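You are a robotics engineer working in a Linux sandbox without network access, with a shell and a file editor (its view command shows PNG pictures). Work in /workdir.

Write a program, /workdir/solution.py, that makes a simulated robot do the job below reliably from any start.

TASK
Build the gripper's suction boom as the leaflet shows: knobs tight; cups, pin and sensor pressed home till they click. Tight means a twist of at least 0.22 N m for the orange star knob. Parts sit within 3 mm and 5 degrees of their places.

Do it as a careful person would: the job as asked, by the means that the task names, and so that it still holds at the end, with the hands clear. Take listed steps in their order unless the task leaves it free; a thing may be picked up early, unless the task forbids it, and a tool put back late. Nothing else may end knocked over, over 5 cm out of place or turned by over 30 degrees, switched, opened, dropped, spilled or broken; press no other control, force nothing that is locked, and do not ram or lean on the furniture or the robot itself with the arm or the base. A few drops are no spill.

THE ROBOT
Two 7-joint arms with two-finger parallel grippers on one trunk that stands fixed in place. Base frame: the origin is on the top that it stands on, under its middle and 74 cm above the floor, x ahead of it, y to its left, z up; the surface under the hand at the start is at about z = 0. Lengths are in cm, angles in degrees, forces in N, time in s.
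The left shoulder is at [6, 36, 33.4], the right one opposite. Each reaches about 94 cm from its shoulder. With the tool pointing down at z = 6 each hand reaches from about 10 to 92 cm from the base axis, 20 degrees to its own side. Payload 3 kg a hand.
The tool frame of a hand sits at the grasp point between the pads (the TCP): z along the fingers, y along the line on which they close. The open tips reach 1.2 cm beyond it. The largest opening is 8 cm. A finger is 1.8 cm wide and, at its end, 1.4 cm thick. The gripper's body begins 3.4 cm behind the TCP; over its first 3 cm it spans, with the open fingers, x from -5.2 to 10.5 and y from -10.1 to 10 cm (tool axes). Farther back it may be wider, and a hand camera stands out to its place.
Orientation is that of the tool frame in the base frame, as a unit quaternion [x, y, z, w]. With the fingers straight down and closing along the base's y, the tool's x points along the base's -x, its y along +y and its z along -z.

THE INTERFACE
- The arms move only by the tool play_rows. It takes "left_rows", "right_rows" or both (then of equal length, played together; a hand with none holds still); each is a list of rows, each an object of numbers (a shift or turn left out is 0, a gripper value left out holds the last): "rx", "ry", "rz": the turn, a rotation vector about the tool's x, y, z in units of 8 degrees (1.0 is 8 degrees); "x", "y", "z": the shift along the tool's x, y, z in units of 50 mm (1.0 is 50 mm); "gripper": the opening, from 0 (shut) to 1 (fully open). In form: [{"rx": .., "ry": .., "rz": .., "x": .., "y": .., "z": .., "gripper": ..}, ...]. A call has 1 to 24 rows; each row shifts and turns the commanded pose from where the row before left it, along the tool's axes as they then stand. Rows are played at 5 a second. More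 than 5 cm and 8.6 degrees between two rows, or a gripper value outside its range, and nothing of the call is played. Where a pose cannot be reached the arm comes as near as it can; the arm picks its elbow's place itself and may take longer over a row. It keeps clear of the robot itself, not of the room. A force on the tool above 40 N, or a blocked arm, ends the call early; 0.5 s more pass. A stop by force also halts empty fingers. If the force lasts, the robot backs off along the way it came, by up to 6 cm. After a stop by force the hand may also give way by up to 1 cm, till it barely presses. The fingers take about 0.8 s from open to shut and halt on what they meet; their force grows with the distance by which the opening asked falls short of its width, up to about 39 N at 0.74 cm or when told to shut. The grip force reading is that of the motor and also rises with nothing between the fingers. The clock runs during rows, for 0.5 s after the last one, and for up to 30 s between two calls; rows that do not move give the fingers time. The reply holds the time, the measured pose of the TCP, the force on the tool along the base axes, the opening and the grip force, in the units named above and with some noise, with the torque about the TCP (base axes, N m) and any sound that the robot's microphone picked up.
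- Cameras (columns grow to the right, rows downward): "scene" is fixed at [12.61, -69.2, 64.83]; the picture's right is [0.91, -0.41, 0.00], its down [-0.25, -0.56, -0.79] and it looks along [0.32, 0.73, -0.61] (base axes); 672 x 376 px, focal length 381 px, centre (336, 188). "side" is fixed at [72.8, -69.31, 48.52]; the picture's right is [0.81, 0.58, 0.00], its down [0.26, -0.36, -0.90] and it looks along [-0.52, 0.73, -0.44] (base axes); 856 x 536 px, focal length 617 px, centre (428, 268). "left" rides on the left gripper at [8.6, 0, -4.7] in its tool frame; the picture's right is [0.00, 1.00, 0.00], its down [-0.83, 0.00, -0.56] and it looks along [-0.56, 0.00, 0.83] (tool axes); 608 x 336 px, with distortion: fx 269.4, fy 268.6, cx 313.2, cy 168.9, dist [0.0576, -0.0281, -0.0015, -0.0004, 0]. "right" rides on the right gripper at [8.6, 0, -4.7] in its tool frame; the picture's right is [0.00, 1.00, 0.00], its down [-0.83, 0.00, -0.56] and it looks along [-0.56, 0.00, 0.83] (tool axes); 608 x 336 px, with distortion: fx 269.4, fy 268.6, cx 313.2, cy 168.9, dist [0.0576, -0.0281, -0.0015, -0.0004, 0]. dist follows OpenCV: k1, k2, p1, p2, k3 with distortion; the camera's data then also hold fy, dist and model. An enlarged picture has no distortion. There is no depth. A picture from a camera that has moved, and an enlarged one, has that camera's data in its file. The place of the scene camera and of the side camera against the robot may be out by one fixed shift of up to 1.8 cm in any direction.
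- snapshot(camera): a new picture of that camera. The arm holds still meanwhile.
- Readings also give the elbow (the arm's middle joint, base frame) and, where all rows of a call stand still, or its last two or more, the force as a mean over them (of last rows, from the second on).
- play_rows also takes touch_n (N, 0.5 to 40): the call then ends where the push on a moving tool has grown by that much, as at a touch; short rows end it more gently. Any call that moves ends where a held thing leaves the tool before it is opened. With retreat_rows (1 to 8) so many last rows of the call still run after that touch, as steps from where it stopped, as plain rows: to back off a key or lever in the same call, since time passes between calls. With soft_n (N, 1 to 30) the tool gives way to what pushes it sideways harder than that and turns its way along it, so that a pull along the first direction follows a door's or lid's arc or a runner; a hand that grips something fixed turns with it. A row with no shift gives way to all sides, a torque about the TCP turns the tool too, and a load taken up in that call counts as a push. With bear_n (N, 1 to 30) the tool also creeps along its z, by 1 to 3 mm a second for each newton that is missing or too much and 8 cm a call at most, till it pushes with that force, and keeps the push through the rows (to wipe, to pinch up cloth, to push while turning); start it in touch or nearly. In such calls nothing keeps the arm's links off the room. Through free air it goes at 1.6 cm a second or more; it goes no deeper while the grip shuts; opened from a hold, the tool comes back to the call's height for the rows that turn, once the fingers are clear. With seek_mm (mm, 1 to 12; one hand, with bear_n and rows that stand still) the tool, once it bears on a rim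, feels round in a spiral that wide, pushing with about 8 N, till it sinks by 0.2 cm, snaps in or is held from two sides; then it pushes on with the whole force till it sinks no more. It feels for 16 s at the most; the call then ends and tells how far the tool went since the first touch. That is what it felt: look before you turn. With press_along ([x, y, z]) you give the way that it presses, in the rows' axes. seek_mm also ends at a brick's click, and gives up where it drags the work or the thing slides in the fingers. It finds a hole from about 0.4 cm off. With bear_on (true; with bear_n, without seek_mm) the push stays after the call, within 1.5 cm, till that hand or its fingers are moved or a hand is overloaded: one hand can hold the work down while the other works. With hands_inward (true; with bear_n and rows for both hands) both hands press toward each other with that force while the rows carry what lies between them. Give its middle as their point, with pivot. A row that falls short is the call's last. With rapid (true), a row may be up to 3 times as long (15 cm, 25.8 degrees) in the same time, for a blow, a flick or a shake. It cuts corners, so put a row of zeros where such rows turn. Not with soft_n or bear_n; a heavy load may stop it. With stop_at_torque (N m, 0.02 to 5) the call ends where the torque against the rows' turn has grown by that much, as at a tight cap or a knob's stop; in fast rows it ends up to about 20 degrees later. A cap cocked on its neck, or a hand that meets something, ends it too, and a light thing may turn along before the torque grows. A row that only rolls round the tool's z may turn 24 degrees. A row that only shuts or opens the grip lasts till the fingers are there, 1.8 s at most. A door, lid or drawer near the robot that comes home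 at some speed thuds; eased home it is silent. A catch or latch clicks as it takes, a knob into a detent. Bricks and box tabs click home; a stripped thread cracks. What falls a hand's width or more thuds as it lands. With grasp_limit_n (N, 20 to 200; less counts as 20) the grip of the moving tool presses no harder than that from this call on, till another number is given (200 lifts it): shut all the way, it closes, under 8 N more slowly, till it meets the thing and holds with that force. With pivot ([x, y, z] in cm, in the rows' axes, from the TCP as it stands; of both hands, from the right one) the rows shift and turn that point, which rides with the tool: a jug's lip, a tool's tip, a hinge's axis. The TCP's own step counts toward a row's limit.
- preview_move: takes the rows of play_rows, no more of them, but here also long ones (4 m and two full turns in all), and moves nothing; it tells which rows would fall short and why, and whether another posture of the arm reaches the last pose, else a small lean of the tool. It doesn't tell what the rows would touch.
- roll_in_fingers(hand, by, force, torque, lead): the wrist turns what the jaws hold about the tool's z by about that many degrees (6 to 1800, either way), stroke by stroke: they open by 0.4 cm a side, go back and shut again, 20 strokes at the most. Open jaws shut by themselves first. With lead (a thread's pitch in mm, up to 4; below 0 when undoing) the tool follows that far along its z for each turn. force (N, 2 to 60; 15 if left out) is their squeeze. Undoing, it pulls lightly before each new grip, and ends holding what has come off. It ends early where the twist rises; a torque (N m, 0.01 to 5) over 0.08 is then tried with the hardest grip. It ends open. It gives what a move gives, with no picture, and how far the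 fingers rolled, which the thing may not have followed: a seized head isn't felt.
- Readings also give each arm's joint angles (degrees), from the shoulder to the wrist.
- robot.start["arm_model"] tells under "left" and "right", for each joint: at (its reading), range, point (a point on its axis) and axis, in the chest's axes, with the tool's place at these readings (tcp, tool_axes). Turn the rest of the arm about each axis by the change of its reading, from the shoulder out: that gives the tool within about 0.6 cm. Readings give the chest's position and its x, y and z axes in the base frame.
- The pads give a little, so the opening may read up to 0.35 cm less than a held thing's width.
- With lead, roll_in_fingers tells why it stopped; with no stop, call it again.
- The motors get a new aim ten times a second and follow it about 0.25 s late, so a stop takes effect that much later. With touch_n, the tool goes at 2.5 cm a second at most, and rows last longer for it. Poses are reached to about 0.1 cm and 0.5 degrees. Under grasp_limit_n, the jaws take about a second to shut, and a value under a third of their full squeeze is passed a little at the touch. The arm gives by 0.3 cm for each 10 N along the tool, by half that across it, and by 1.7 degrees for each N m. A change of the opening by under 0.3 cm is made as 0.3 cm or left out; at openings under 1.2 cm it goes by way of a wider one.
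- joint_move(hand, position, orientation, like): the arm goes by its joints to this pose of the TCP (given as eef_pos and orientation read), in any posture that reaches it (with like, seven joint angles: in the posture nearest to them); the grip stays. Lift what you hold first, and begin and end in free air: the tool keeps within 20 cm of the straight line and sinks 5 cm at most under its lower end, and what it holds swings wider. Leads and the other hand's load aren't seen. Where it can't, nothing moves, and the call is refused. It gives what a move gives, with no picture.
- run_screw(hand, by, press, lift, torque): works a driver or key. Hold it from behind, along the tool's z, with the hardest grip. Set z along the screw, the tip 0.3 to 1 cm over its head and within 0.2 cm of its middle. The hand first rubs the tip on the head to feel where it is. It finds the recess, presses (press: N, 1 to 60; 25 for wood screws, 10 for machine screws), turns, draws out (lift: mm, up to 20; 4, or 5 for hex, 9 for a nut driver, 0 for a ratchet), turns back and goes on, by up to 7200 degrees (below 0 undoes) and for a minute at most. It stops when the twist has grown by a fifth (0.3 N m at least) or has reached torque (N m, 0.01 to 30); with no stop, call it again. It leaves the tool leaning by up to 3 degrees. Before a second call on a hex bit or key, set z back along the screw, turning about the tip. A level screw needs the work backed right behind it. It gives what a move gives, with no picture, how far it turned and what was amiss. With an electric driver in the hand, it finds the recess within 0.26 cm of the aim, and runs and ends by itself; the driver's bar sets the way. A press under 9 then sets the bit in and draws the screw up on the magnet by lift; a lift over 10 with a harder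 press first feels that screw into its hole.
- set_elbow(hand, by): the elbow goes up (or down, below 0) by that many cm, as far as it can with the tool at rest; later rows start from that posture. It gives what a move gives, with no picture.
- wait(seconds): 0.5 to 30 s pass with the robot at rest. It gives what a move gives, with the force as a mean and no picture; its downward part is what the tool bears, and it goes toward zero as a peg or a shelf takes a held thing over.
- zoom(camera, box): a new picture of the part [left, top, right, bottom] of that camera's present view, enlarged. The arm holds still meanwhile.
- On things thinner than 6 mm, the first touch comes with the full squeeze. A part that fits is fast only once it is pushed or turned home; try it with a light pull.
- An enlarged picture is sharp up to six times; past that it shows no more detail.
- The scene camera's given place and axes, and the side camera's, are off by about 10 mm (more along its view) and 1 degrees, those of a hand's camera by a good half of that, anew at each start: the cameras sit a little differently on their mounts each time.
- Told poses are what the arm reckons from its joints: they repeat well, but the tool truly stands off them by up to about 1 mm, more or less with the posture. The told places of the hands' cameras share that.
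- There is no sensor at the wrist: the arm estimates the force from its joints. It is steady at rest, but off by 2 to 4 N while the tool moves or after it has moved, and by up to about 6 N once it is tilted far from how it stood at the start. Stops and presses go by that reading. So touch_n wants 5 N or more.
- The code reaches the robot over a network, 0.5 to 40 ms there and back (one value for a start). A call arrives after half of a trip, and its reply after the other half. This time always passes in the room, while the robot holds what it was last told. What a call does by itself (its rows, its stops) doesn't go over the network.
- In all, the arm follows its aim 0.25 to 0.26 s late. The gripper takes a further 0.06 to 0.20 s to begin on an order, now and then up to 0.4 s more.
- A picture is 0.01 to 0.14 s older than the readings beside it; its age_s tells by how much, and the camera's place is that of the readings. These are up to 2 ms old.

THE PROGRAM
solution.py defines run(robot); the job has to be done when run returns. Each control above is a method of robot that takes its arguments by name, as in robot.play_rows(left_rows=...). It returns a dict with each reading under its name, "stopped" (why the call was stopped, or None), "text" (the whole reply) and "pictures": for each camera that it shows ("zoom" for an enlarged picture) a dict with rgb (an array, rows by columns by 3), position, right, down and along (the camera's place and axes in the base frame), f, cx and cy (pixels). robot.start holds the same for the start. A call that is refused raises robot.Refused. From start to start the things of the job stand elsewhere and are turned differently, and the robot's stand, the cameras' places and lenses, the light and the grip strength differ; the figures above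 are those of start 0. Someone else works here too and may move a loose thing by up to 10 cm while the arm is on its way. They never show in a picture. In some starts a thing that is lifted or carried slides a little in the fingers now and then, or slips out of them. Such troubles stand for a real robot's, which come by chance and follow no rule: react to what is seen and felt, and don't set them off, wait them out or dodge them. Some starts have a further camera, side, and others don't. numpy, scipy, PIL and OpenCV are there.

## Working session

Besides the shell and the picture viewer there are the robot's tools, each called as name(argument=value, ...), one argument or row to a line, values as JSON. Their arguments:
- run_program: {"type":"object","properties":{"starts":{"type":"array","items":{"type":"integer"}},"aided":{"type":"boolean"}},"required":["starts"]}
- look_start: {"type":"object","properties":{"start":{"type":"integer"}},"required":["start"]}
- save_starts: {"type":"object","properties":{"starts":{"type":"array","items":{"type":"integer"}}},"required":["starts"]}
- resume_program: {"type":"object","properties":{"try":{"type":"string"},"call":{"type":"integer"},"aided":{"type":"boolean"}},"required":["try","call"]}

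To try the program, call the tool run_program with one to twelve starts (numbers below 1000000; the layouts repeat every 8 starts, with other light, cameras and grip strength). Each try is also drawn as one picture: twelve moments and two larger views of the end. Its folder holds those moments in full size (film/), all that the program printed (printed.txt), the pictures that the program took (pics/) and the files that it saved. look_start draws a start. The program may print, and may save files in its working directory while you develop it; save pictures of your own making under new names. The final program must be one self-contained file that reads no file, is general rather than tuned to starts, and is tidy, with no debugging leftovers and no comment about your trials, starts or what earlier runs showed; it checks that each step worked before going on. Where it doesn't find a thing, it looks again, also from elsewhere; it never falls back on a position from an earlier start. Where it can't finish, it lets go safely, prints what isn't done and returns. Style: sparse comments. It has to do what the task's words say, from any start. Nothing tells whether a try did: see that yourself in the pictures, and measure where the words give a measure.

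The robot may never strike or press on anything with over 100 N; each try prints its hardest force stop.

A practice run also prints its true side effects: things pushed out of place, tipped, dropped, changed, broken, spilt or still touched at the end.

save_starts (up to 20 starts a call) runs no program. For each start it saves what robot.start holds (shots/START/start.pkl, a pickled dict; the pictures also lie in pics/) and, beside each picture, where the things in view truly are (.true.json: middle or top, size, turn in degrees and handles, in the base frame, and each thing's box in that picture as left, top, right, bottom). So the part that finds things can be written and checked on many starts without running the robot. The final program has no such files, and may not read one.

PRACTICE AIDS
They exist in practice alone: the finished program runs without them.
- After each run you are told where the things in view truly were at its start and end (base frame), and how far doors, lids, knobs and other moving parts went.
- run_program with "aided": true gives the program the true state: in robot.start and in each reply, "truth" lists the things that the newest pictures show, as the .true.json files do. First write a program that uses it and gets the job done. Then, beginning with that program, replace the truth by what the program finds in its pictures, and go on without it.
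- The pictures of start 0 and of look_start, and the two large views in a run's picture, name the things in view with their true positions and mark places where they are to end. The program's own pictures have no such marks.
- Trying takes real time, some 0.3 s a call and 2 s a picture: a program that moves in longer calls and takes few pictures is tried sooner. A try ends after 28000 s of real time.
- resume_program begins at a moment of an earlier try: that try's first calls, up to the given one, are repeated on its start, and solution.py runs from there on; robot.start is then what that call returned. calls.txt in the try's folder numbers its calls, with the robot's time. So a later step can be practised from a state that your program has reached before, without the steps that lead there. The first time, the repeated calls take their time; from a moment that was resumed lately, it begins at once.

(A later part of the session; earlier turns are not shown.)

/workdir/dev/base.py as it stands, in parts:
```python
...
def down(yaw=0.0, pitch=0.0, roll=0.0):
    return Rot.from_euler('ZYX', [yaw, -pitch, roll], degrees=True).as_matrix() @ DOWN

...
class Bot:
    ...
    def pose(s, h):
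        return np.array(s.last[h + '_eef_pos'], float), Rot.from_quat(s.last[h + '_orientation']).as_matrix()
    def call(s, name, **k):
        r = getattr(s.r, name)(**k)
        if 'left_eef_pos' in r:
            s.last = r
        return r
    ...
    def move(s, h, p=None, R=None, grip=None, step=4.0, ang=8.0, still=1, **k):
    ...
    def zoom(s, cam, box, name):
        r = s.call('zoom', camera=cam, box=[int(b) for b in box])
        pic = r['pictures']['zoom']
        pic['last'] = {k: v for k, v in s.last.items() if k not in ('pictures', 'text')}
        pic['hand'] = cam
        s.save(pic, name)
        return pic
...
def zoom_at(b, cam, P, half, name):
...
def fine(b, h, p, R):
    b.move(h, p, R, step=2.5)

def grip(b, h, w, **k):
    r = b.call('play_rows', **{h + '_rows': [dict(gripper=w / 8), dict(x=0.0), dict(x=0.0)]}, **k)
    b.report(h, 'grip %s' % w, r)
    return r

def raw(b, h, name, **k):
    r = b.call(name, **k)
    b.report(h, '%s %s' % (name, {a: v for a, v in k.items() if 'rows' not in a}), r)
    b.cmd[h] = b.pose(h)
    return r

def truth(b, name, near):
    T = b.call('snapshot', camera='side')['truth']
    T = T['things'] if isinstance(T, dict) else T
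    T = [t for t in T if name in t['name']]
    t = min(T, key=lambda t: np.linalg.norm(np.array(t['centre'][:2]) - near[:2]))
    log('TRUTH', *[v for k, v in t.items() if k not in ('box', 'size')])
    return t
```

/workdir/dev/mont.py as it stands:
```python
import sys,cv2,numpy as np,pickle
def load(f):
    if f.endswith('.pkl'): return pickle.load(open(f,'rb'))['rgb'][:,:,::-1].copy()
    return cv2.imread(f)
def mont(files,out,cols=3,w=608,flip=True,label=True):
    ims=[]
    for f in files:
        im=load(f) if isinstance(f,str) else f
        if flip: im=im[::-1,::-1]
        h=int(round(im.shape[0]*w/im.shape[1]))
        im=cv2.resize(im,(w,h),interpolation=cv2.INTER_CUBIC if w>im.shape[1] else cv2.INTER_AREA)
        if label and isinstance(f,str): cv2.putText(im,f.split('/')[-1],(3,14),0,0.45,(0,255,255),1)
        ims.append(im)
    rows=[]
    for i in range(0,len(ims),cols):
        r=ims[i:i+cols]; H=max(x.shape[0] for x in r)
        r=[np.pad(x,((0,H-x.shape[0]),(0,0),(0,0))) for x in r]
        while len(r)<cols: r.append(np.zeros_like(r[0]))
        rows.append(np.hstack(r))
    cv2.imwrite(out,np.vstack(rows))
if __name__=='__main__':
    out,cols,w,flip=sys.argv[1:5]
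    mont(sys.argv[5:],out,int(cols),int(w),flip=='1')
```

```bash
cd /workdir; R=$(ls -d runs/* | tail -1); sed -n '/=====/,$p' $R/log.txt | grep -v grip | sed 's/aerr [0-9.]*//; s/left play_rows//; s/orange star knob//' | cut -c1-320 | paste - -
```

```text
=====	31.9 left move [30.  19.5  9.8] {'touch_n': 6} -> [30.01 19.45 11.01]  stopped in row 9 (left): TOUCH F [1.2, -0.1, 1.0] T [-0.01, -0.2, 0.2] op 2.97 39.0 {}
TRUTH  [30.0, 19.5, 10.1] -60.0 0 [8.8, 11.3]	34.3  {'stop_at_torque': 0.25} -> [30.02 19.53 10.97]   F [-0.2, -0.4, -0.5] T [-0.2, -0.06, -0.05] op 2.97 38.8 {}
TRUTH  [30.0, 19.5, 10.0] 121.0 0 [8.8, 11.2]	41.2  {'stop_at_torque': 0.25} -> [30.01 19.44 10.87]   F [-1.3, -3.2, 0.9] T [-0.17, -0.08, -0.11] op 2.97 38.9 {}
TRUTH  [30.0, 19.5, 9.9] -59.0 0 [8.7, 11.1]	47.9  {'stop_at_torque': 0.25} -> [30.05 19.48 10.85]  stopped in row 4 (left): the torque grew by the amount asked F [0.3, -0.1, -0.4] T [-0.05, -0.42, 0.24] op 2.97 38.4 {}
TRUTH  [30.0, 19.5, 9.9] -119.0 0 [8.7, 11.1]	49.2  {} -> [30.05 19.47 10.85]   F [-0.8, -0.2, -0.6] T [-0.09, -0.12, 0.08] op 2.97 38.4 {}
TRUTH  [30.0, 19.5, 9.9] -124.0 0 [8.7, 11.1]	50.6  {} -> [30.05 19.47 10.85]   F [-1.0, -0.6, -0.3] T [-0.2, -0.17, 0.08] op 2.97 39.0 {}
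TRUTH  [30.0, 19.5, 9.9] -129.0 0 [8.7, 11.1]	51.9  {} -> [30.05 19.47 10.85]   F [0.0, -0.2, -0.1] T [-0.18, -0.08, 0.04] op 2.97 38.9 {}
TRUTH  [30.0, 19.5, 9.9] -134.0 0 [8.7, 11.1]	53.2  {} -> [30.05 19.46 10.85]   F [-0.7, -0.6, -0.1] T [-0.26, -0.23, -0.04] op 2.97 38.9 {}
TRUTH  [30.0, 19.5, 9.9] -139.0 0 [8.7, 11.1]	54.5  {} -> [30.05 19.46 10.85]   F [-0.9, -0.5, -0.7] T [-0.25, -0.19, 0.12] op 2.97 39.1 {}
TRUTH  [30.0, 19.5, 9.9] -144.0 0 [8.7, 11.1]	55.9  {} -> [30.05 19.46 10.84]   F [-0.9, -0.2, -0.9] T [-0.08, -0.15, 0.18] op 2.97 39.0 {}
TRUTH  [30.0, 19.5, 9.9] -149.0 0 [8.7, 11.1]	57.2  {} -> [30.05 19.45 10.84]   F [-0.5, -0.3, -0.3] T [-0.06, -0.1, -0.09] op 2.97 39.7 {}
TRUTH  [30.0, 19.5, 9.9] -154.0 0 [8.7, 11.1]	58.5  {} -> [30.04 19.45 10.84]   F [-0.9, -1.0, -0.3] T [0.03, -0.3, 0.17] op 2.97 39.4 {}
TRUTH  [30.0, 19.5, 9.9] -159.0 0 [8.7, 11.1]	59.8  {} -> [30.04 19.45 10.84]   F [-1.0, -0.2, -0.8] T [-0.18, -0.03, -0.01] op 2.97 38.9 {}
TRUTH  [30.0, 19.5, 9.9] -164.0 0 [8.7, 11.1]	61.1  {} -> [30.04 19.45 10.84]   F [-0.1, -0.3, 0.0] T [-0.15, -0.12, 0.04] op 2.97 39.2 {}
TRUTH  [30.0, 19.5, 9.9] -169.0 0 [8.7, 11.1]	62.5  {} -> [30.04 19.44 10.84]   F [-1.0, -0.1, -0.3] T [-0.13, -0.27, 0.01] op 2.97 38.8 {}
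TRUTH  [30.0, 19.5, 9.9] -174.0 0 [8.7, 11.1]	63.8  {} -> [30.03 19.44 10.83]   F [-1.4, -0.2, -0.7] T [-0.04, -0.27, -0.01] op 2.97 38.8 {}
TRUTH  [30.0, 19.5, 9.9] -179.0 0 [8.7, 11.1]	65.1  {} -> [30.03 19.44 10.83]   F [-1.7, -0.3, -0.2] T [-0.07, -0.14, -0.01] op 2.97 38.9 {}
TRUTH  [30.0, 19.5, 9.9] 176.0 0 [8.7, 11.1]	66.4  {} -> [30.03 19.44 10.83]   F [-1.1, -0.1, -0.1] T [-0.28, -0.12, -0.01] op 2.97 38.8 {}
TRUTH  [30.0, 19.5, 9.9] 171.0 0 [8.7, 11.1]	67.8  {} -> [30.02 19.44 10.83]   F [-1.0, -0.1, -0.4] T [-0.19, -0.2, 0.03] op 2.97 38.8 {}
TRUTH  [30.0, 19.5, 9.9] 166.0 0 [8.7, 11.1]	69.1  {} -> [30.02 19.44 10.83]   F [-0.3, 0.0, -0.4] T [-0.06, -0.17, 0.06] op 2.97 39.2 {}
TRUTH  [30.0, 19.5, 9.9] 161.0 0 [8.7, 11.1]	71.5 left move [30.02 19.44 18.82] {} -> [30.02 19.5  18.84]   F [0.1, -0.5, -0.7] T [-0.04, -0.13, -0.09] op 3.88 0.1 {}
```

```bash
cd /workdir; grep -n "" runs/009_start0/calls.txt | sed -n 15,22p; cat dev/base.py > solution.py; cat >> solution.py <<'EOF'

def run(robot):
    b = Bot(robot)
    h = 'left'
    T = np.array([30, 19.5, 10.3]); R0 = down(60)
    z = b.pose(h)[0][2]
    def back():
        grip(b, h, 3.9)
        b.call('play_rows', left_rows=[dict(rz=-20 / 8)] * 9)
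        b.call('play_rows', left_rows=[dict(gripper=0)])
    for i in range(10):
        rows = [dict(rz=20 / 8, z=0.125 / 18 / 5)] * 9
        r = raw(b, h, 'play_rows', left_rows=rows, stop_at_torque=0.6)
        truth(b, 'knob', T)
        back()
    for j in range(2):
        for i in range(18):
            raw(b, h, 'play_rows', left_rows=[dict(rz=5 / 8, z=0.125 / 72 / 5)] * 2 + [dict(x=0)] * 2)
            truth(b, 'knob', T)
        back()
    grip(b, h, 3.9)
    b.move(h, b.pose(h)[0] + [0, 0, 8])
EOF
```

```text
15:15 28.5 s play_rows
16:16 29.6 s play_rows
17:17 31.9 s play_rows
18:18 31.9 s snapshot
19:19 34.3 s play_rows
20:20 34.3 s snapshot
21:21 35.6 s play_rows
22:22 38.0 s play_rows
```

resume_program(
  try="009_start0",
  call=17,
  aided=true,
)

```text
start 0: the program ran to its end; ended at 165 s after 130 calls; force stops 0; side effects: none; picture: runs/010_start0/film.png
truly, at the start (base frame, cm): black cup arm middle [29.5, 30.5, 3.7], turned -88.0 degrees; yellow stem spring middle [41.3, 29.7, 1.7], turned -90.0 degrees; black cup arm middle [29.9, 38.3, 3.7], turned -87.0 degrees; yellow stem spring middle [40.6, 36.3, 1.7], turned -73.0 degrees; black cup arm middle [40.3, 50.4, 3.7], turned -60.0 degrees; yellow stem spring middle [44.6, 39.7, 1.7], turned -78.0 degrees; red locator block middle [26.0, -28.3, 1.5], turned -91.0 degrees; blue bellows cup middle [43.0, -19.0, 2.9], turned -90.0 degrees; blue bellows cup middle [43.0, -27.0, 2.9], turned -90.0 degrees; blue bellows cup middle [43.0, -35.0, 2.9], turned -90.0 degrees; tall locating pin middle [26.0, -37.0, 5.6], turned -90.0 degrees; orange-tipped sensor middle [32.0, -37.0, 4.6], turned -90.0 degrees; orange star knob middle [45.7, 20.9, 1.2], turned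 -68.0 degrees; orange star knob middle [38.1, -1.1, 1.2], turned -70.0 degrees; orange star knob middle [38.9, 16.4, 1.2], turned -90.0 degrees; orange star knob middle [47.0, 9.4, 1.2], turned -112.0 degrees
truly, at the end (base frame, cm): black cup arm middle [29.5, 30.5, 3.7], turned -88.0 degrees; yellow stem spring middle [41.3, 29.7, 1.7], turned -90.0 degrees; black cup arm middle [29.9, 38.3, 3.7], turned -87.0 degrees; yellow stem spring middle [40.6, 36.3, 1.7], turned -73.0 degrees; black cup arm middle [32.3, 19.5, 8.9], turned -90.0 degrees; yellow stem spring middle [44.6, 39.7, 1.7], turned -78.0 degrees; red locator block middle [26.0, -28.3, 1.5], turned -91.0 degrees; blue bellows cup middle [43.0, -19.0, 2.9], turned -90.0 degrees; blue bellows cup middle [43.0, -27.0, 2.9], turned -90.0 degrees; blue bellows cup middle [43.0, -35.0, 2.9], turned -90.0 degrees; tall locating pin middle [26.0, -37.0, 5.6], turned -90.0 degrees; orange-tipped sensor middle [32.0, -37.0, 4.6], turned -90.0 degrees; orange star knob middle [45.7, 20.9, 1.2], turned -68.0 degrees; orange star knob middle [38.1, -1.1, 1.2], turned -70.0 degrees; orange star knob middle [38.9, 16.4, 1.2], turned -90.0 degrees; orange star knob middle [30.0, 19.5, 9.4], turned -164.0 degrees
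```

```bash
cd /workdir; R=$(ls -d runs/* | tail -1); cat $R/log.txt | grep -v grip | sed 's/aerr [0-9.]*//; s/left play_rows//; s/orange star knob//; s/TRUTH//; s/{}//g' | cut -c1-320 | paste - -
```

```text
34.2  {'stop_at_torque': 0.6} -> [30.04 19.54 10.94]   F [-0.2, -0.3, -0.5] T [-0.22, -0.06, -0.04] op 2.97 39.0 	  [30.0, 19.5, 10.0] 121.0 0 [8.8, 11.2]
41.2  {'stop_at_torque': 0.6} -> [30.01 19.47 10.94]   F [-2.8, -3.1, 4.1] T [-0.16, -0.06, -0.11] op 2.97 38.6 	  [30.0, 19.5, 9.9] -60.0 0 [8.7, 11.1]
48.6  {'stop_at_torque': 0.6} -> [30.02 19.47 10.85]   F [-1.0, -0.1, 3.3] T [-0.2, -0.17, 0.2] op 2.97 38.9 	  [30.0, 19.5, 9.9] 119.0 0 [8.7, 11.1]
56.2  {'stop_at_torque': 0.6} -> [30.03 19.49 10.7 ]   F [0.3, 0.5, -0.5] T [-0.35, -0.1, 0.03] op 2.97 38.8 	  [30.0, 19.5, 9.8] -61.0 0 [8.6, 11.0]
63.0  {'stop_at_torque': 0.6} -> [30.   19.46 10.59]   F [-2.4, -4.6, -0.2] T [-0.31, -0.05, -0.15] op 2.97 39.3 	  [30.0, 19.5, 9.7] 120.0 0 [8.5, 10.9]
70.5  {'stop_at_torque': 0.6} -> [30.01 19.48 10.51]   F [1.6, 0.3, -0.2] T [-0.25, 0.04, -0.06] op 2.97 38.8 	  [30.0, 19.5, 9.7] -60.0 0 [8.5, 10.9]
77.3  {'stop_at_torque': 0.6} -> [30.   19.45 10.43]   F [-1.0, -2.6, 0.6] T [-0.17, -0.04, 0.14] op 2.97 39.0 	  [30.0, 19.5, 9.6] 119.0 0 [8.4, 10.8]
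85.5  {'stop_at_torque': 0.6} -> [30.03 19.49 10.37]   F [-1.5, -0.6, -0.2] T [-0.12, -0.44, -0.03] op 2.97 38.9 	  [30.0, 19.5, 9.6] -61.0 0 [8.3, 10.8]
92.6  {'stop_at_torque': 0.6} -> [30.02 19.47 10.3 ]   F [0.3, -0.1, 2.3] T [-0.13, 0.07, 0.0] op 2.97 39.3 	  [30.0, 19.5, 9.5] 119.0 0 [8.3, 10.7]
100.4  {'stop_at_torque': 0.6} -> [30.01 19.48 10.19]   F [1.7, -0.5, -0.7] T [-0.14, -0.04, 0.12] op 2.97 39.0 	  [30.0, 19.5, 9.4] -60.0 0 [8.2, 10.6]
106.8   -> [30.01 19.5  10.14]   F [0.2, 0.4, -0.2] T [-0.38, 0.14, -0.06] op 2.97 39.0 	  [30.0, 19.5, 9.4] -70.0 0 [8.2, 10.6]
108.1   -> [30.01 19.5  10.14]   F [-2.6, 0.6, 2.9] T [-0.11, -0.29, 0.05] op 2.97 39.2 	  [30.0, 19.5, 9.4] -80.0 0 [8.2, 10.6]
109.4   -> [30.01 19.5  10.14]   F [0.0, 0.1, 2.5] T [-0.31, 0.09, 0.07] op 2.97 38.9 	  [30.0, 19.5, 9.4] -90.0 0 [8.2, 10.6]
110.7   -> [30.01 19.5  10.13]   F [1.6, 0.3, 1.1] T [-0.39, 0.29, -0.05] op 2.97 39.3 	  [30.0, 19.5, 9.4] -100.0 0 [8.2, 10.6]
112.0   -> [30.01 19.5  10.13]   F [4.7, -1.2, -0.6] T [0.06, -0.18, 0.05] op 2.97 39.1 	  [30.0, 19.5, 9.4] -110.0 0 [8.2, 10.6]
113.4   -> [30.01 19.5  10.13]   F [5.1, -2.4, -0.5] T [0.15, -0.26, -0.05] op 2.97 39.0 	  [30.0, 19.5, 9.4] -120.0 0 [8.2, 10.6]
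114.7   -> [30.01 19.5  10.13]   F [4.5, -1.8, -0.6] T [0.01, 0.05, 0.24] op 2.97 39.4 	  [30.0, 19.5, 9.4] -130.0 0 [8.2, 10.6]
116.0   -> [30.   19.5  10.13]   F [4.2, -0.9, -0.5] T [-0.46, -0.17, 0.24] op 2.97 39.0 	  [30.0, 19.5, 9.4] -139.0 0 [8.2, 10.6]
117.3   -> [29.98 19.52 10.13]   F [1.1, 0.9, -1.1] T [-0.62, 0.14, 0.59] op 2.97 39.0 	  [30.0, 19.5, 9.4] -147.0 0 [8.2, 10.6]
118.7   -> [29.96 19.54 10.13]   F [0.2, -0.4, -1.0] T [0.08, -0.42, 0.72] op 3.04 38.8 	  [30.0, 19.5, 9.4] -154.0 0 [8.2, 10.6]
120.0   -> [29.96 19.56 10.13]   F [1.0, 0.1, -1.0] T [-0.22, -0.11, 0.88] op 3.11 39.0 	  [30.0, 19.5, 9.4] -159.0 0 [8.2, 10.6]
121.3   -> [29.97 19.57 10.14]   F [-0.9, -0.4, 0.0] T [-0.19, -0.68, 0.49] op 3.25 39.0 	  [30.0, 19.5, 9.4] -159.0 0 [8.2, 10.6]
122.6   -> [29.98 19.58 10.14]   F [2.0, 2.1, 0.0] T [-0.01, -0.5, 0.21] op 3.33 39.0 	  [30.0, 19.5, 9.4] -160.0 0 [8.2, 10.6]
123.9   -> [30.   19.56 10.15]   F [-0.1, 0.8, 0.3] T [-0.06, -0.57, 0.07] op 3.25 39.3 	  [30.0, 19.5, 9.4] -160.0 0 [8.2, 10.6]
125.3   -> [30.01 19.55 10.15]   F [-0.5, 2.5, 3.5] T [-0.43, 0.26, -0.38] op 3.11 38.7 	  [30.0, 19.5, 9.4] -160.0 0 [8.2, 10.6]
126.6   -> [30.04 19.59 10.16]   F [-0.3, 1.0, 1.0] T [-0.13, 0.15, 0.37] op 2.97 38.6 	  [30.0, 19.5, 9.4] -160.0 0 [8.2, 10.6]
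127.9   -> [30.04 19.57 10.16]   F [2.7, 0.8, -0.1] T [-0.5, -0.66, 0.84] op 3.11 39.2 	  [30.0, 19.5, 9.4] -160.0 0 [8.2, 10.6]
129.2   -> [30.04 19.55 10.17]   F [4.2, 0.3, -0.4] T [-0.55, -0.31, 0.64] op 3.25 39.0 	  [30.0, 19.5, 9.4] -160.0 0 [8.2, 10.6]
136.0   -> [30.06 19.57 10.17]   F [3.5, -1.2, -1.1] T [-0.51, -0.39, 0.35] op 3.33 39.1 	  [30.0, 19.5, 9.4] -161.0 0 [8.2, 10.6]
137.3   -> [30.03 19.5  10.16]   F [3.5, -1.6, -1.2] T [-0.41, -0.33, 0.29] op 3.29 39.0 	  [30.0, 19.5, 9.4] -161.0 0 [8.2, 10.6]
138.6   -> [30.02 19.49 10.15]   F [1.4, 0.2, 0.2] T [-0.14, 0.05, -0.24] op 3.11 38.7 	  [30.0, 19.5, 9.4] -161.0 0 [8.2, 10.6]
140.0   -> [30.04 19.5  10.16]   F [-0.1, -0.5, -0.5] T [-0.07, -0.09, 0.42] op 2.97 39.0 	  [30.0, 19.5, 9.4] -161.0 0 [8.2, 10.6]
141.3   -> [30.01 19.49 10.16]   F [-0.1, -0.1, 1.3] T [-0.62, -0.06, 0.75] op 3.08 39.1 	  [30.0, 19.5, 9.4] -161.0 0 [8.2, 10.6]
142.6   -> [30.01 19.5  10.17]   F [-0.4, -0.7, -0.8] T [0.23, -0.3, 0.65] op 3.25 38.5 	  [30.0, 19.5, 9.4] -162.0 0 [8.2, 10.6]
143.9   -> [30.02 19.5  10.17]   F [0.4, -0.4, -0.8] T [-0.1, -0.18, 0.64] op 3.33 39.6 	  [30.0, 19.5, 9.4] -162.0 0 [8.2, 10.6]
145.2   -> [30.01 19.51 10.17]   F [4.8, 0.6, 0.4] T [-0.67, 0.08, 0.18] op 3.29 38.8 	  [30.0, 19.5, 9.4] -162.0 0 [8.2, 10.6]
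146.6   -> [30.   19.52 10.17]   F [2.6, 1.0, 0.5] T [-0.65, 0.03, -0.22] op 3.15 38.9 	  [30.0, 19.5, 9.4] -162.0 0 [8.2, 10.6]
147.9   -> [30.   19.53 10.16]   F [0.6, 1.8, 1.4] T [-0.66, 0.28, 0.02] op 2.97 39.1 	  [30.0, 19.5, 9.4] -162.0 0 [8.2, 10.6]
149.2   -> [29.98 19.55 10.17]   F [0.6, 1.4, 1.5] T [-0.57, 0.39, 0.58] op 3.08 39.4 	  [30.0, 19.5, 9.4] -162.0 0 [8.2, 10.6]
150.5   -> [29.97 19.59 10.17]   F [0.4, 0.6, 0.3] T [-0.23, -0.1, 0.62] op 3.25 38.9 	  [30.0, 19.5, 9.4] -163.0 0 [8.2, 10.6]
151.8   -> [30.   19.5  10.18]   F [-0.8, -1.7, 0.1] T [-0.13, -0.53, 0.54] op 3.33 38.2 	  [30.0, 19.5, 9.4] -163.0 0 [8.2, 10.6]
153.2   -> [30.   19.52 10.18]   F [1.1, -1.3, 0.0] T [-0.24, -0.17, 0.5] op 3.33 38.9 	  [30.0, 19.5, 9.4] -163.0 0 [8.2, 10.6]
154.5   -> [30.01 19.52 10.18]   F [0.9, -0.9, 0.1] T [-0.24, -0.23, 0.08] op 3.15 39.4 	  [30.0, 19.5, 9.4] -163.0 0 [8.2, 10.6]
155.8   -> [30.03 19.54 10.18]   F [0.7, 1.5, 0.2] T [-0.36, -0.08, -0.03] op 3.01 38.8 	  [30.0, 19.5, 9.4] -163.0 0 [8.2, 10.6]
157.1   -> [30.03 19.53 10.18]   F [6.0, 0.7, -0.6] T [0.12, 0.28, 0.89] op 3.04 38.8 	  [30.0, 19.5, 9.4] -163.0 0 [8.2, 10.6]
158.4   -> [30.03 19.5  10.18]   F [5.5, -1.5, -0.3] T [0.27, 0.26, 0.7] op 3.22 38.6 	  [30.0, 19.5, 9.4] -164.0 0 [8.2, 10.6]
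165.4 left move [30.01 19.5  18.11]  -> [29.99 19.54 18.11]   F [0.4, 0.3, -0.4] T [-0.25, -0.14, -0.04] op 3.92 0.1 	
```

```bash
cd /workdir; cat dev/base.py > solution.py; cat >> solution.py <<'EOF'

def press(b, h, T, R, zs):
    for z in zs:
        r = b.move(h, [T[0], T[1], z], R, step=0.1, still=2)
        b.cmd[h] = (np.array([T[0], T[1], z]), R)
        if r['stopped']:
            b.cmd[h] = b.pose(h)
            break

def run(robot):
    b = Bot(robot)
    h = 'left'
    S = np.array([44.6, 39.7, 2.9]); R = down(90)
    b.move(h, [40, 25, 22], down(45)); b.move(h, S + [0, 0, 14], R, grip=4)
    fine(b, h, S, R); grip(b, h, 0)
    b.move(h, S + [0, 0, 16], R); b.zoom(h, [150, 150, 470, 336], 'a0')
    T = np.array([35, 19.5, 11.1]); R = down(0)
    b.move(h, T + [0, 0, 8], R); fine(b, h, T + [0, 0, 4.8], R)
    b.move(h, T + [0, 0, -0.3], R, step=0.2, touch_n=6)
    grip(b, h, 3.2); truth(b, 'spring', T)
    b.move(h, T + [0, 0, 10], R); b.move(h, [45, 45, 30], R)
    h = 'right'
    S = np.array([43, -27, 4.2]); R = down(90)
    b.move(h, S + [0, 0, 14], R, grip=7)
    fine(b, h, S, R); grip(b, h, 0)
    b.move(h, S + [0, 0, 2], R, step=0.4)
    b.move(h, S + [0, 0, 18], R); b.zoom(h, [100, 100, 520, 336], 'a1'); truth(b, 'cup', S)
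    T = np.array([35, 19.5, 11.5 + 3.4]); R = down(0)
    b.move(h, T + [0, 0, 6], R); fine(b, h, T + [0, 0, 1.4], R); b.zoom(h, [100, 100, 520, 336], 'a2')
    b.move(h, T + [0, 0, -0.3], R, step=0.1, touch_n=6); truth(b, 'cup', T)
    z = b.pose(h)[0][2]
    press(b, h, T, R, z - np.arange(1, 9) * 0.15); truth(b, 'cup', T)
    zoom_at(b, 'side', [35, 19.5, 13], 10, 'a3')
    grip(b, h, 7); truth(b, 'cup', T)
    b.move(h, T + [0, 0, 10], R)
    # block
    S = np.array([26, -28.3, 2.6]); R = down(179)
    b.move(h, [35, -25, 25], down(90)); b.move(h, S + [0, 0, 14], R, grip=5.5)
    b.zoom(h, [0, 0, 608, 336], 'a4')
EOF
```

```text
(no output)
```

resume_program(
  try="010_start0",
  call=130,
  aided=true,
)

```text
start 0: the program ran to its end; ended at 208 s after 42 calls; force stops 5, the hardest at 62 N; side effects: none; picture: runs/011_start0/film.png
truly, at the start (base frame, cm): black cup arm middle [29.5, 30.5, 3.7], turned -88.0 degrees; yellow stem spring middle [41.3, 29.7, 1.7], turned -90.0 degrees; black cup arm middle [29.9, 38.3, 3.7], turned -87.0 degrees; yellow stem spring middle [40.6, 36.3, 1.7], turned -73.0 degrees; black cup arm middle [40.3, 50.4, 3.7], turned -60.0 degrees; yellow stem spring middle [44.6, 39.7, 1.7], turned -78.0 degrees; red locator block middle [26.0, -28.3, 1.5], turned -91.0 degrees; blue bellows cup middle [43.0, -19.0, 2.9], turned -90.0 degrees; blue bellows cup middle [43.0, -27.0, 2.9], turned -90.0 degrees; blue bellows cup middle [43.0, -35.0, 2.9], turned -90.0 degrees; tall locating pin middle [26.0, -37.0, 5.6], turned -90.0 degrees; orange-tipped sensor middle [32.0, -37.0, 4.6], turned -90.0 degrees; orange star knob middle [45.7, 20.9, 1.2], turned -68.0 degrees; orange star knob middle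 [38.1, -1.1, 1.2], turned -70.0 degrees; orange star knob middle [38.9, 16.4, 1.2], turned -90.0 degrees; orange star knob middle [47.0, 9.4, 1.2], turned -112.0 degrees
truly, at the end (base frame, cm): black cup arm middle [29.5, 30.5, 3.7], turned -88.0 degrees; yellow stem spring middle [41.3, 29.7, 1.7], turned -90.0 degrees; black cup arm middle [29.9, 38.3, 3.7], turned -87.0 degrees; yellow stem spring middle [40.6, 36.3, 1.7], turned -73.0 degrees; black cup arm middle [32.3, 19.5, 8.9], turned -90.0 degrees; yellow stem spring middle [44.6, 39.7, 1.7], turned -78.0 degrees; red locator block middle [26.0, -28.3, 1.5], turned -91.0 degrees; blue bellows cup middle [43.0, -19.0, 2.9], turned -90.0 degrees; blue bellows cup middle [35.0, 19.5, 13.8], turned -180.0 degrees; blue bellows cup middle [43.0, -35.0, 2.9], turned -90.0 degrees; tall locating pin middle [26.0, -37.0, 5.6], turned -90.0 degrees; orange-tipped sensor middle [32.0, -37.0, 4.6], turned -90.0 degrees; orange star knob middle [45.7, 20.9, 1.2], turned -68.0 degrees; orange star knob middle [38.1, -1.1, 1.2], turned -70.0 degrees; orange star knob middle [38.9, 16.4, 1.2], turned -90.0 degrees; orange star knob middle [30.0, 19.5, 9.4], turned -162.0 degrees
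```

```bash
cd /workdir; R=$(ls -d runs/* | tail -1); cat $R/log.txt | sed 's/aerr [0-9.]*//; s/ T \[[^]]*\]//; s/{}//g' | cut -c1-220 ; python3 dev/mont.py tmp/b.png 3 500 0 $R/a?.pkl
```

```text
151.6 left move [40. 25. 22.]  -> [29.88 19.68 10.31]  stopped in row 3 (left): the force on the tool passed its limit at 47 N (the readings are from after the stop) F [-0.7, -0.9, 0.9] op 3.11 39.0 
152.6 left move [44.6 39.7 16.9]  -> [30.09 20.3  10.41]  stopped in row 3 (left): the force on the tool passed its limit at 62 N (the readings are from after the stop) F [0.4, -0.4, 0.1] op 4.48 1.9 
153.5 left move [44.6 39.7  2.9]  -> [30.1  20.51 10.22]  stopped in row 2 (left): the force on the tool passed its limit at 59 N (the readings are from after the stop) F [-0.5, -1.1, 0.1] op 4.9 2.4 
154.4 left grip 0 -> [29.66 19.89 10.26]  stopped in row 1 (left): the force on the tool passed its limit at 57 N (the readings are from after the stop) F [0.5, 0.3, 0.6] op 3.67 0.0 
155.7 left move [44.6 39.7 18.9]  -> [29.54 20.14 10.29]  stopped in row 3 (left): the force on the tool passed its limit at 49 N (the readings are from after the stop) F [-2.6, -5.6, 0.1] op 3.74 2.6 
157.2 left move [35.  19.5 19.1]  -> [34.95 19.46 19.09]   F [-0.1, -0.7, -0.4] op 4.23 0.2 
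158.3 left move [35.  19.5 15.9]  -> [34.97 19.42 15.9 ]   F [1.0, -0.8, 0.4] op 4.23 0.0 
164.7 left move [35.  19.5 10.8] {'touch_n': 6} -> [34.99 19.39 10.7 ]   F [0.2, 0.7, 0.1] op 4.23 0.0 
166.0 left grip 3.2 -> [34.99 19.39 10.7 ]   F [0.2, 0.7, 0.1] op 3.25 0.1 
TRUTH yellow stem spring [41.3, 29.7, 1.7] -90.0 0 [0.0, 3.3]
167.3 left move [35.  19.5 21.1]  -> [34.99 19.46 21.02]   F [0.3, -0.4, -1.2] op 3.25 0.1 
169.6 left move [45. 45. 30.]  -> [45.01 45.06 29.91]   F [0.5, -0.4, -1.0] op 3.25 0.1 
172.7 right move [ 43.  -27.   18.2]  -> [ 42.98 -27.03  18.2 ]   F [-3.2, -0.2, 0.6] op 7.0 0.1 
174.6 right move [ 43.  -27.    4.2]  -> [ 42.92 -26.97   4.24]   F [-0.3, -1.5, -0.3] op 7.0 0.1 
176.6 right grip 0 -> [ 42.93 -26.98   4.2 ]   F [-1.1, -1.0, 1.0] op 4.03 38.9 
178.3 right move [ 43.  -27.    6.2]  -> [ 42.98 -26.96   6.22]   F [-2.5, -2.4, -0.2] op 4.03 38.7 
179.8 right move [ 43.  -27.   22.2]  -> [ 42.96 -26.97  22.22]   F [-0.4, -1.7, 0.0] op 4.06 38.8 
TRUTH blue bellows cup [43.0, -27.0, 21.5] -90.0 0 [19.4, 23.5]
183.1 right move [35.  19.5 20.9]  -> [34.96 19.52 20.9 ]   F [-1.1, -0.4, 0.4] op 4.06 39.3 
184.2 right move [35.  19.5 16.3]  -> [35.03 19.54 16.35]   F [-0.7, -0.7, -1.0] op 4.06 38.8 
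188.5 right move [35.  19.5 14.6] {'touch_n': 6} -> [35.04 19.53 14.75]   F [0.6, -1.2, 1.6] op 4.06 39.1 
TRUTH blue bellows cup [35.0, 19.5, 14.0] -180.0 1 [11.9, 16.1]
189.7 right move [35.  19.5 14.6]  -> [35.04 19.53 14.75]   F [0.7, -1.0, 1.7] op 4.06 38.4 
190.9 right move [35.   19.5  14.45]  -> [35.03 19.53 14.58]   F [0.5, -1.7, 1.4] op 4.06 38.9 
192.3 right move [35.  19.5 14.3]  -> [35.03 19.54 14.53]   F [-0.1, -1.1, 4.0] op 4.06 38.8 
193.6 right move [35.   19.5  14.15]  -> [35.05 19.53 14.53]   F [0.3, -3.9, 8.3] op 4.06 38.3 
194.9 right move [35.  19.5 14. ]  -> [35.05 19.53 14.52]   F [0.0, -5.1, 10.4] op 4.06 38.7 
196.2 right move [35.   19.5  13.85]  -> [35.06 19.53 14.51]   F [-0.8, -6.7, 14.7] op 4.06 39.6 
197.5 right move [35.  19.5 13.7]  -> [35.07 19.53 14.51]   F [-1.2, -7.7, 16.4] op 4.06 39.4 
198.8 right move [35.   19.5  13.55]  -> [35.1  19.53 14.5 ]   F [-2.8, -9.3, 20.0] op 4.06 39.0 
TRUTH blue bellows cup [35.1, 19.5, 13.7] 180.0 0 [11.7, 15.8]
200.6 right grip 7 -> [35.09 19.52 14.46]   F [-1.7, 0.2, 3.4] op 7.03 0.0 
TRUTH blue bellows cup [35.0, 19.5, 13.8] -180.0 0 [11.7, 15.8]
201.9 right move [35.  19.5 24.9]  -> [34.99 19.52 24.97]   F [-1.9, -0.5, 1.0] op 7.03 0.1 
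205.2 right move [ 35. -25.  25.]  -> [ 34.95 -24.95  25.04]   F [-1.2, -0.3, 2.1] op 7.03 0.2 
208.4 right move [ 26.  -28.3  16.6]  -> [ 29.17 -27.14  19.62]   F [-0.5, -0.1, 1.7] op 5.56 0.0 {'right hand out of reach, approached as far as the arm can': "row 9 (row 9: the arm would meet the robot's body; short by
```

View /workdir/tmp/b.png

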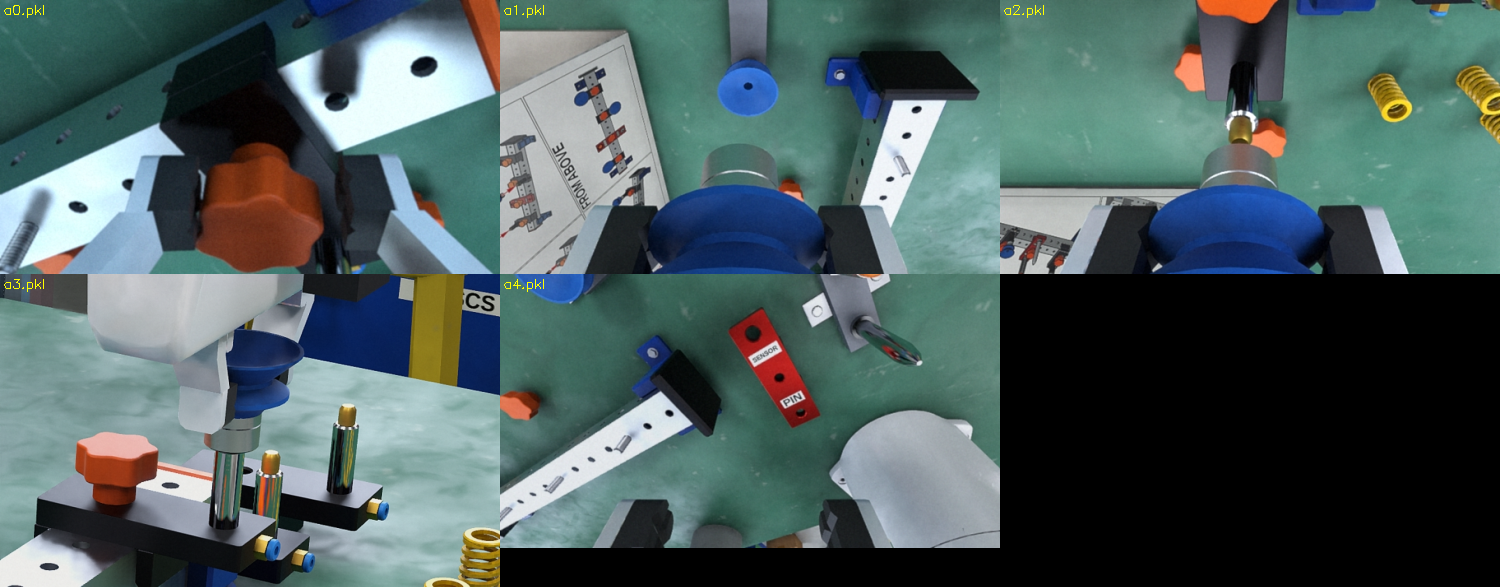

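```bash
cd /workdir; tail -2 runs/010_start0/calls.txt; cat dev/base.py > solution.py; cat >> solution.py <<'EOF'

def press(b, h, T, R, zs):
    for z in zs:
        r = b.move(h, [T[0], T[1], z], R, step=0.1, still=2)
        b.cmd[h] = (np.array([T[0], T[1], z]), R)
        if r['stopped']:
            b.cmd[h] = b.pose(h)
            break

def run(robot):
    b = Bot(robot)
    h = 'left'
    S = np.array([44.6, 39.7, 2.9]); R = down(90)
    b.move(h, [40, 25, 22], down(45)); b.move(h, S + [0, 0, 14], R, grip=4)
    fine(b, h, S, R); grip(b, h, 0)
    b.move(h, S + [0, 0, 16], R); b.zoom(h, [150, 150, 470, 336], 'a0')
    T = np.array([35, 19.5, 11.1]); R = down(0)
    b.move(h, T + [0, 0, 8], R); fine(b, h, T + [0, 0, 4.8], R)
    b.move(h, T + [0, 0, -0.3], R, step=0.2, touch_n=6)
    grip(b, h, 3.2); truth(b, 'spring', T)
    b.move(h, T + [0, 0, 10], R); b.move(h, [45, 45, 30], R)
    h = 'right'
    S = np.array([43, -27, 3.3]); R = down(90)
    b.move(h, S + [0, 0, 14], R, grip=7)
    fine(b, h, S, R); grip(b, h, 0)
    b.move(h, S + [0, 0, 2], R, step=0.4)
    b.move(h, S + [0, 0, 18], R); truth(b, 'cup', S)
    T = np.array([35, 19.5, 11.5 + 2.5]); R = down(0)
    b.move(h, T + [0, 0, 6], R); fine(b, h, T + [0, 0, 1.4], R); b.zoom(h, [100, 100, 520, 336], 'a2')
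    b.move(h, T + [0, 0, -0.3], R, step=0.1, touch_n=6); truth(b, 'cup', T)
    z = b.pose(h)[0][2]
    press(b, h, T, R, z - np.arange(1, 8) * 0.25); truth(b, 'cup', T)
    zoom_at(b, 'side', [35, 19.5, 13], 10, 'a3')
    grip(b, h, 7); truth(b, 'cup', T)
    b.move(h, T + [0, 0, 10], R)
    # block
    S = np.array([26, -28.3, 2.6]); R = down(-1, -25)
    b.move(h, [38, -25, 25], down(0)); b.move(h, S + [5, 0, 10], R, grip=5.5)
    b.zoom(h, [0, 0, 608, 336], 'a4')
EOF
```

```text
146 164.3 s play_rows
147 165.4 s play_rows
```

resume_program(
  try="010_start0",
  call=147,
  aided=true,
)

```text
start 0: the program crashed; ended at 219 s after 33 calls; force stops 0; side effects: sb cup is still touched; picture: runs/012_start0/film.png
truly, at the start (base frame, cm): black cup arm middle [29.5, 30.5, 3.7], turned -88.0 degrees; yellow stem spring middle [41.3, 29.7, 1.7], turned -90.0 degrees; black cup arm middle [29.9, 38.3, 3.7], turned -87.0 degrees; yellow stem spring middle [40.6, 36.3, 1.7], turned -73.0 degrees; black cup arm middle [40.3, 50.4, 3.7], turned -60.0 degrees; yellow stem spring middle [44.6, 39.7, 1.7], turned -78.0 degrees; red locator block middle [26.0, -28.3, 1.5], turned -91.0 degrees; blue bellows cup middle [43.0, -19.0, 2.9], turned -90.0 degrees; blue bellows cup middle [43.0, -27.0, 2.9], turned -90.0 degrees; blue bellows cup middle [43.0, -35.0, 2.9], turned -90.0 degrees; tall locating pin middle [26.0, -37.0, 5.6], turned -90.0 degrees; orange-tipped sensor middle [32.0, -37.0, 4.6], turned -90.0 degrees; orange star knob middle [45.7, 20.9, 1.2], turned -68.0 degrees; orange star knob middle [38.1, -1.1, 1.2], turned -70.0 degrees; orange star knob middle [38.9, 16.4, 1.2], turned -90.0 degrees; orange star knob middle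 [47.0, 9.4, 1.2], turned -112.0 degrees
truly, at the end (base frame, cm): black cup arm middle [29.5, 30.5, 3.7], turned -88.0 degrees; yellow stem spring middle [41.3, 29.7, 1.7], turned -90.0 degrees; black cup arm middle [29.9, 38.3, 3.7], turned -87.0 degrees; yellow stem spring middle [40.6, 36.3, 1.7], turned -73.0 degrees; black cup arm middle [32.3, 19.5, 8.8], turned -90.0 degrees; yellow stem spring middle [35.1, 19.5, 9.8], turned -168.0 degrees; red locator block middle [26.0, -28.3, 1.5], turned -91.0 degrees; blue bellows cup middle [43.0, -19.0, 2.9], turned -90.0 degrees; blue bellows cup middle [35.0, 19.5, 13.7], turned -179.0 degrees; blue bellows cup middle [43.0, -35.0, 2.9], turned -90.0 degrees; tall locating pin middle [26.0, -37.0, 5.6], turned -90.0 degrees; orange-tipped sensor middle [32.0, -37.0, 4.6], turned -90.0 degrees; orange star knob middle [45.7, 20.9, 1.2], turned -68.0 degrees; orange star knob middle [38.1, -1.1, 1.2], turned -70.0 degrees; orange star knob middle [38.9, 16.4, 1.2], turned -90.0 degrees; orange star knob middle [30.0, 19.5, 9.4], turned -164.0 degrees
Traceback (most recent call last):
  File "solution.py", line 152, in run
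    zoom_at(b, 'side', [35, 19.5, 13], 10, 'a3')
    ~~~~~~~^^^^^^^^^^^^^^^^^^^^^^^^^^^^^^^^^^^^^
  File "solution.py", line 88, in zoom_at
    pic = dict(b.r.start['pictures'][cam])
               ~~~~~~~~~~~~~~~~~~~~~^^^^^
KeyError: 'side'
```

```bash
cd /workdir; R=$(ls -d runs/* | tail -1); cat $R/log.txt | sed 's/aerr [0-9.]*//; s/ T \[[^]]*\]//; s/{}//g' | cut -c1-220 | tail -n +4; python3 dev/mont.py tmp/b.png 4 450 0 $R/a?.pkl
```

```text
172.4 left grip 0 -> [44.61 39.7   2.78]   F [-0.5, -0.6, -0.1] op 1.96 39.2 
174.2 left move [44.6 39.7 18.9]  -> [44.64 39.67 18.83]   F [0.2, 0.4, -1.4] op 1.93 38.6 
177.4 left move [35.  19.5 19.1]  -> [35.02 19.49 19.17]   F [0.0, -0.2, -0.8] op 1.93 38.9 
178.5 left move [35.  19.5 15.9]  -> [35.03 19.54 15.92]   F [1.1, -0.3, 0.1] op 1.93 38.6 
184.8 left move [35.  19.5 10.8] {'touch_n': 6} -> [35.06 19.51 10.99]  stopped in row 3 (left): TOUCH F [0.3, -0.2, -0.9] op 1.93 38.5 
186.1 left grip 3.2 -> [35.07 19.5  10.99]   F [0.5, -0.3, -0.9] op 3.25 0.0 
TRUTH yellow stem spring [35.1, 19.5, 9.9] -168.0 0 [8.2, 11.5]
187.4 left move [35.  19.5 21.1]  -> [34.92 19.48 21.11]   F [-0.1, -0.7, 0.6] op 3.25 0.1 
189.9 left move [45. 45. 30.]  -> [45.01 45.03 30.03]   F [0.4, -1.0, -0.1] op 3.25 0.0 
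193.0 right move [ 43.  -27.   17.3]  -> [ 43.06 -27.04  17.27]   F [1.3, -2.1, 0.9] op 7.0 0.0 
194.9 right move [ 43.  -27.    3.3]  -> [ 43.04 -27.     3.26]   F [-1.8, 0.1, 1.8] op 7.0 0.1 
196.9 right grip 0 -> [ 43.02 -27.     3.25]   F [-1.1, -0.8, 2.0] op 4.03 39.2 
198.6 right move [ 43.  -27.    5.3]  -> [ 43.05 -27.     5.3 ]   F [-0.9, 0.3, 0.2] op 4.03 39.2 
200.1 right move [ 43.  -27.   21.3]  -> [ 43.02 -27.05  21.27]   F [-0.6, 0.7, -0.1] op 4.03 38.8 
TRUTH blue bellows cup [43.0, -27.1, 20.9] -90.0 0 [18.8, 22.9]
203.3 right move [35.  19.5 20. ]  -> [35.03 19.53 19.99]   F [-0.5, -1.1, 1.5] op 4.03 39.2 
204.4 right move [35.  19.5 15.4]  -> [34.99 19.53 15.37]   F [-0.3, -0.8, -0.8] op 4.03 38.5 
208.1 right move [35.  19.5 13.7] {'touch_n': 6} -> [35.02 19.54 14.16]  stopped in row 15 (right): TOUCH F [-0.1, -0.3, -0.2] op 4.03 39.0 
TRUTH blue bellows cup [35.0, 19.5, 13.8] -180.0 0 [11.7, 15.9]
209.6 right move [35.   19.5  13.91]  -> [35.01 19.49 14.14]   F [0.6, 0.6, 5.0] op 4.03 39.3 
211.1 right move [35.   19.5  13.66]  -> [35.03 19.53 14.14]   F [0.1, -0.3, 10.6] op 4.03 39.2 
212.6 right move [35.   19.5  13.41]  -> [35.04 19.53 14.13]   F [-0.9, -2.6, 14.9] op 4.03 38.9 
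214.1 right move [35.   19.5  13.16]  -> [35.06 19.53 14.12]   F [-1.7, -3.9, 18.9] op 4.03 39.0 
215.6 right move [35.   19.5  12.91]  -> [35.05 19.49 14.03]   F [-1.8, -8.6, 24.9] op 4.03 38.9 {'heard': 'snap'}
217.1 right move [35.   19.5  12.66]  -> [35.05 19.49 14.03]   F [-3.6, -12.5, 29.6] op 4.03 38.6 
218.6 right move [35.   19.5  12.41]  -> [35.05 19.49 14.03]   F [-4.6, -14.2, 33.5] op 4.03 38.9 
TRUTH blue bellows cup [35.0, 19.5, 13.7] -179.0 0 [11.6, 15.7]
```

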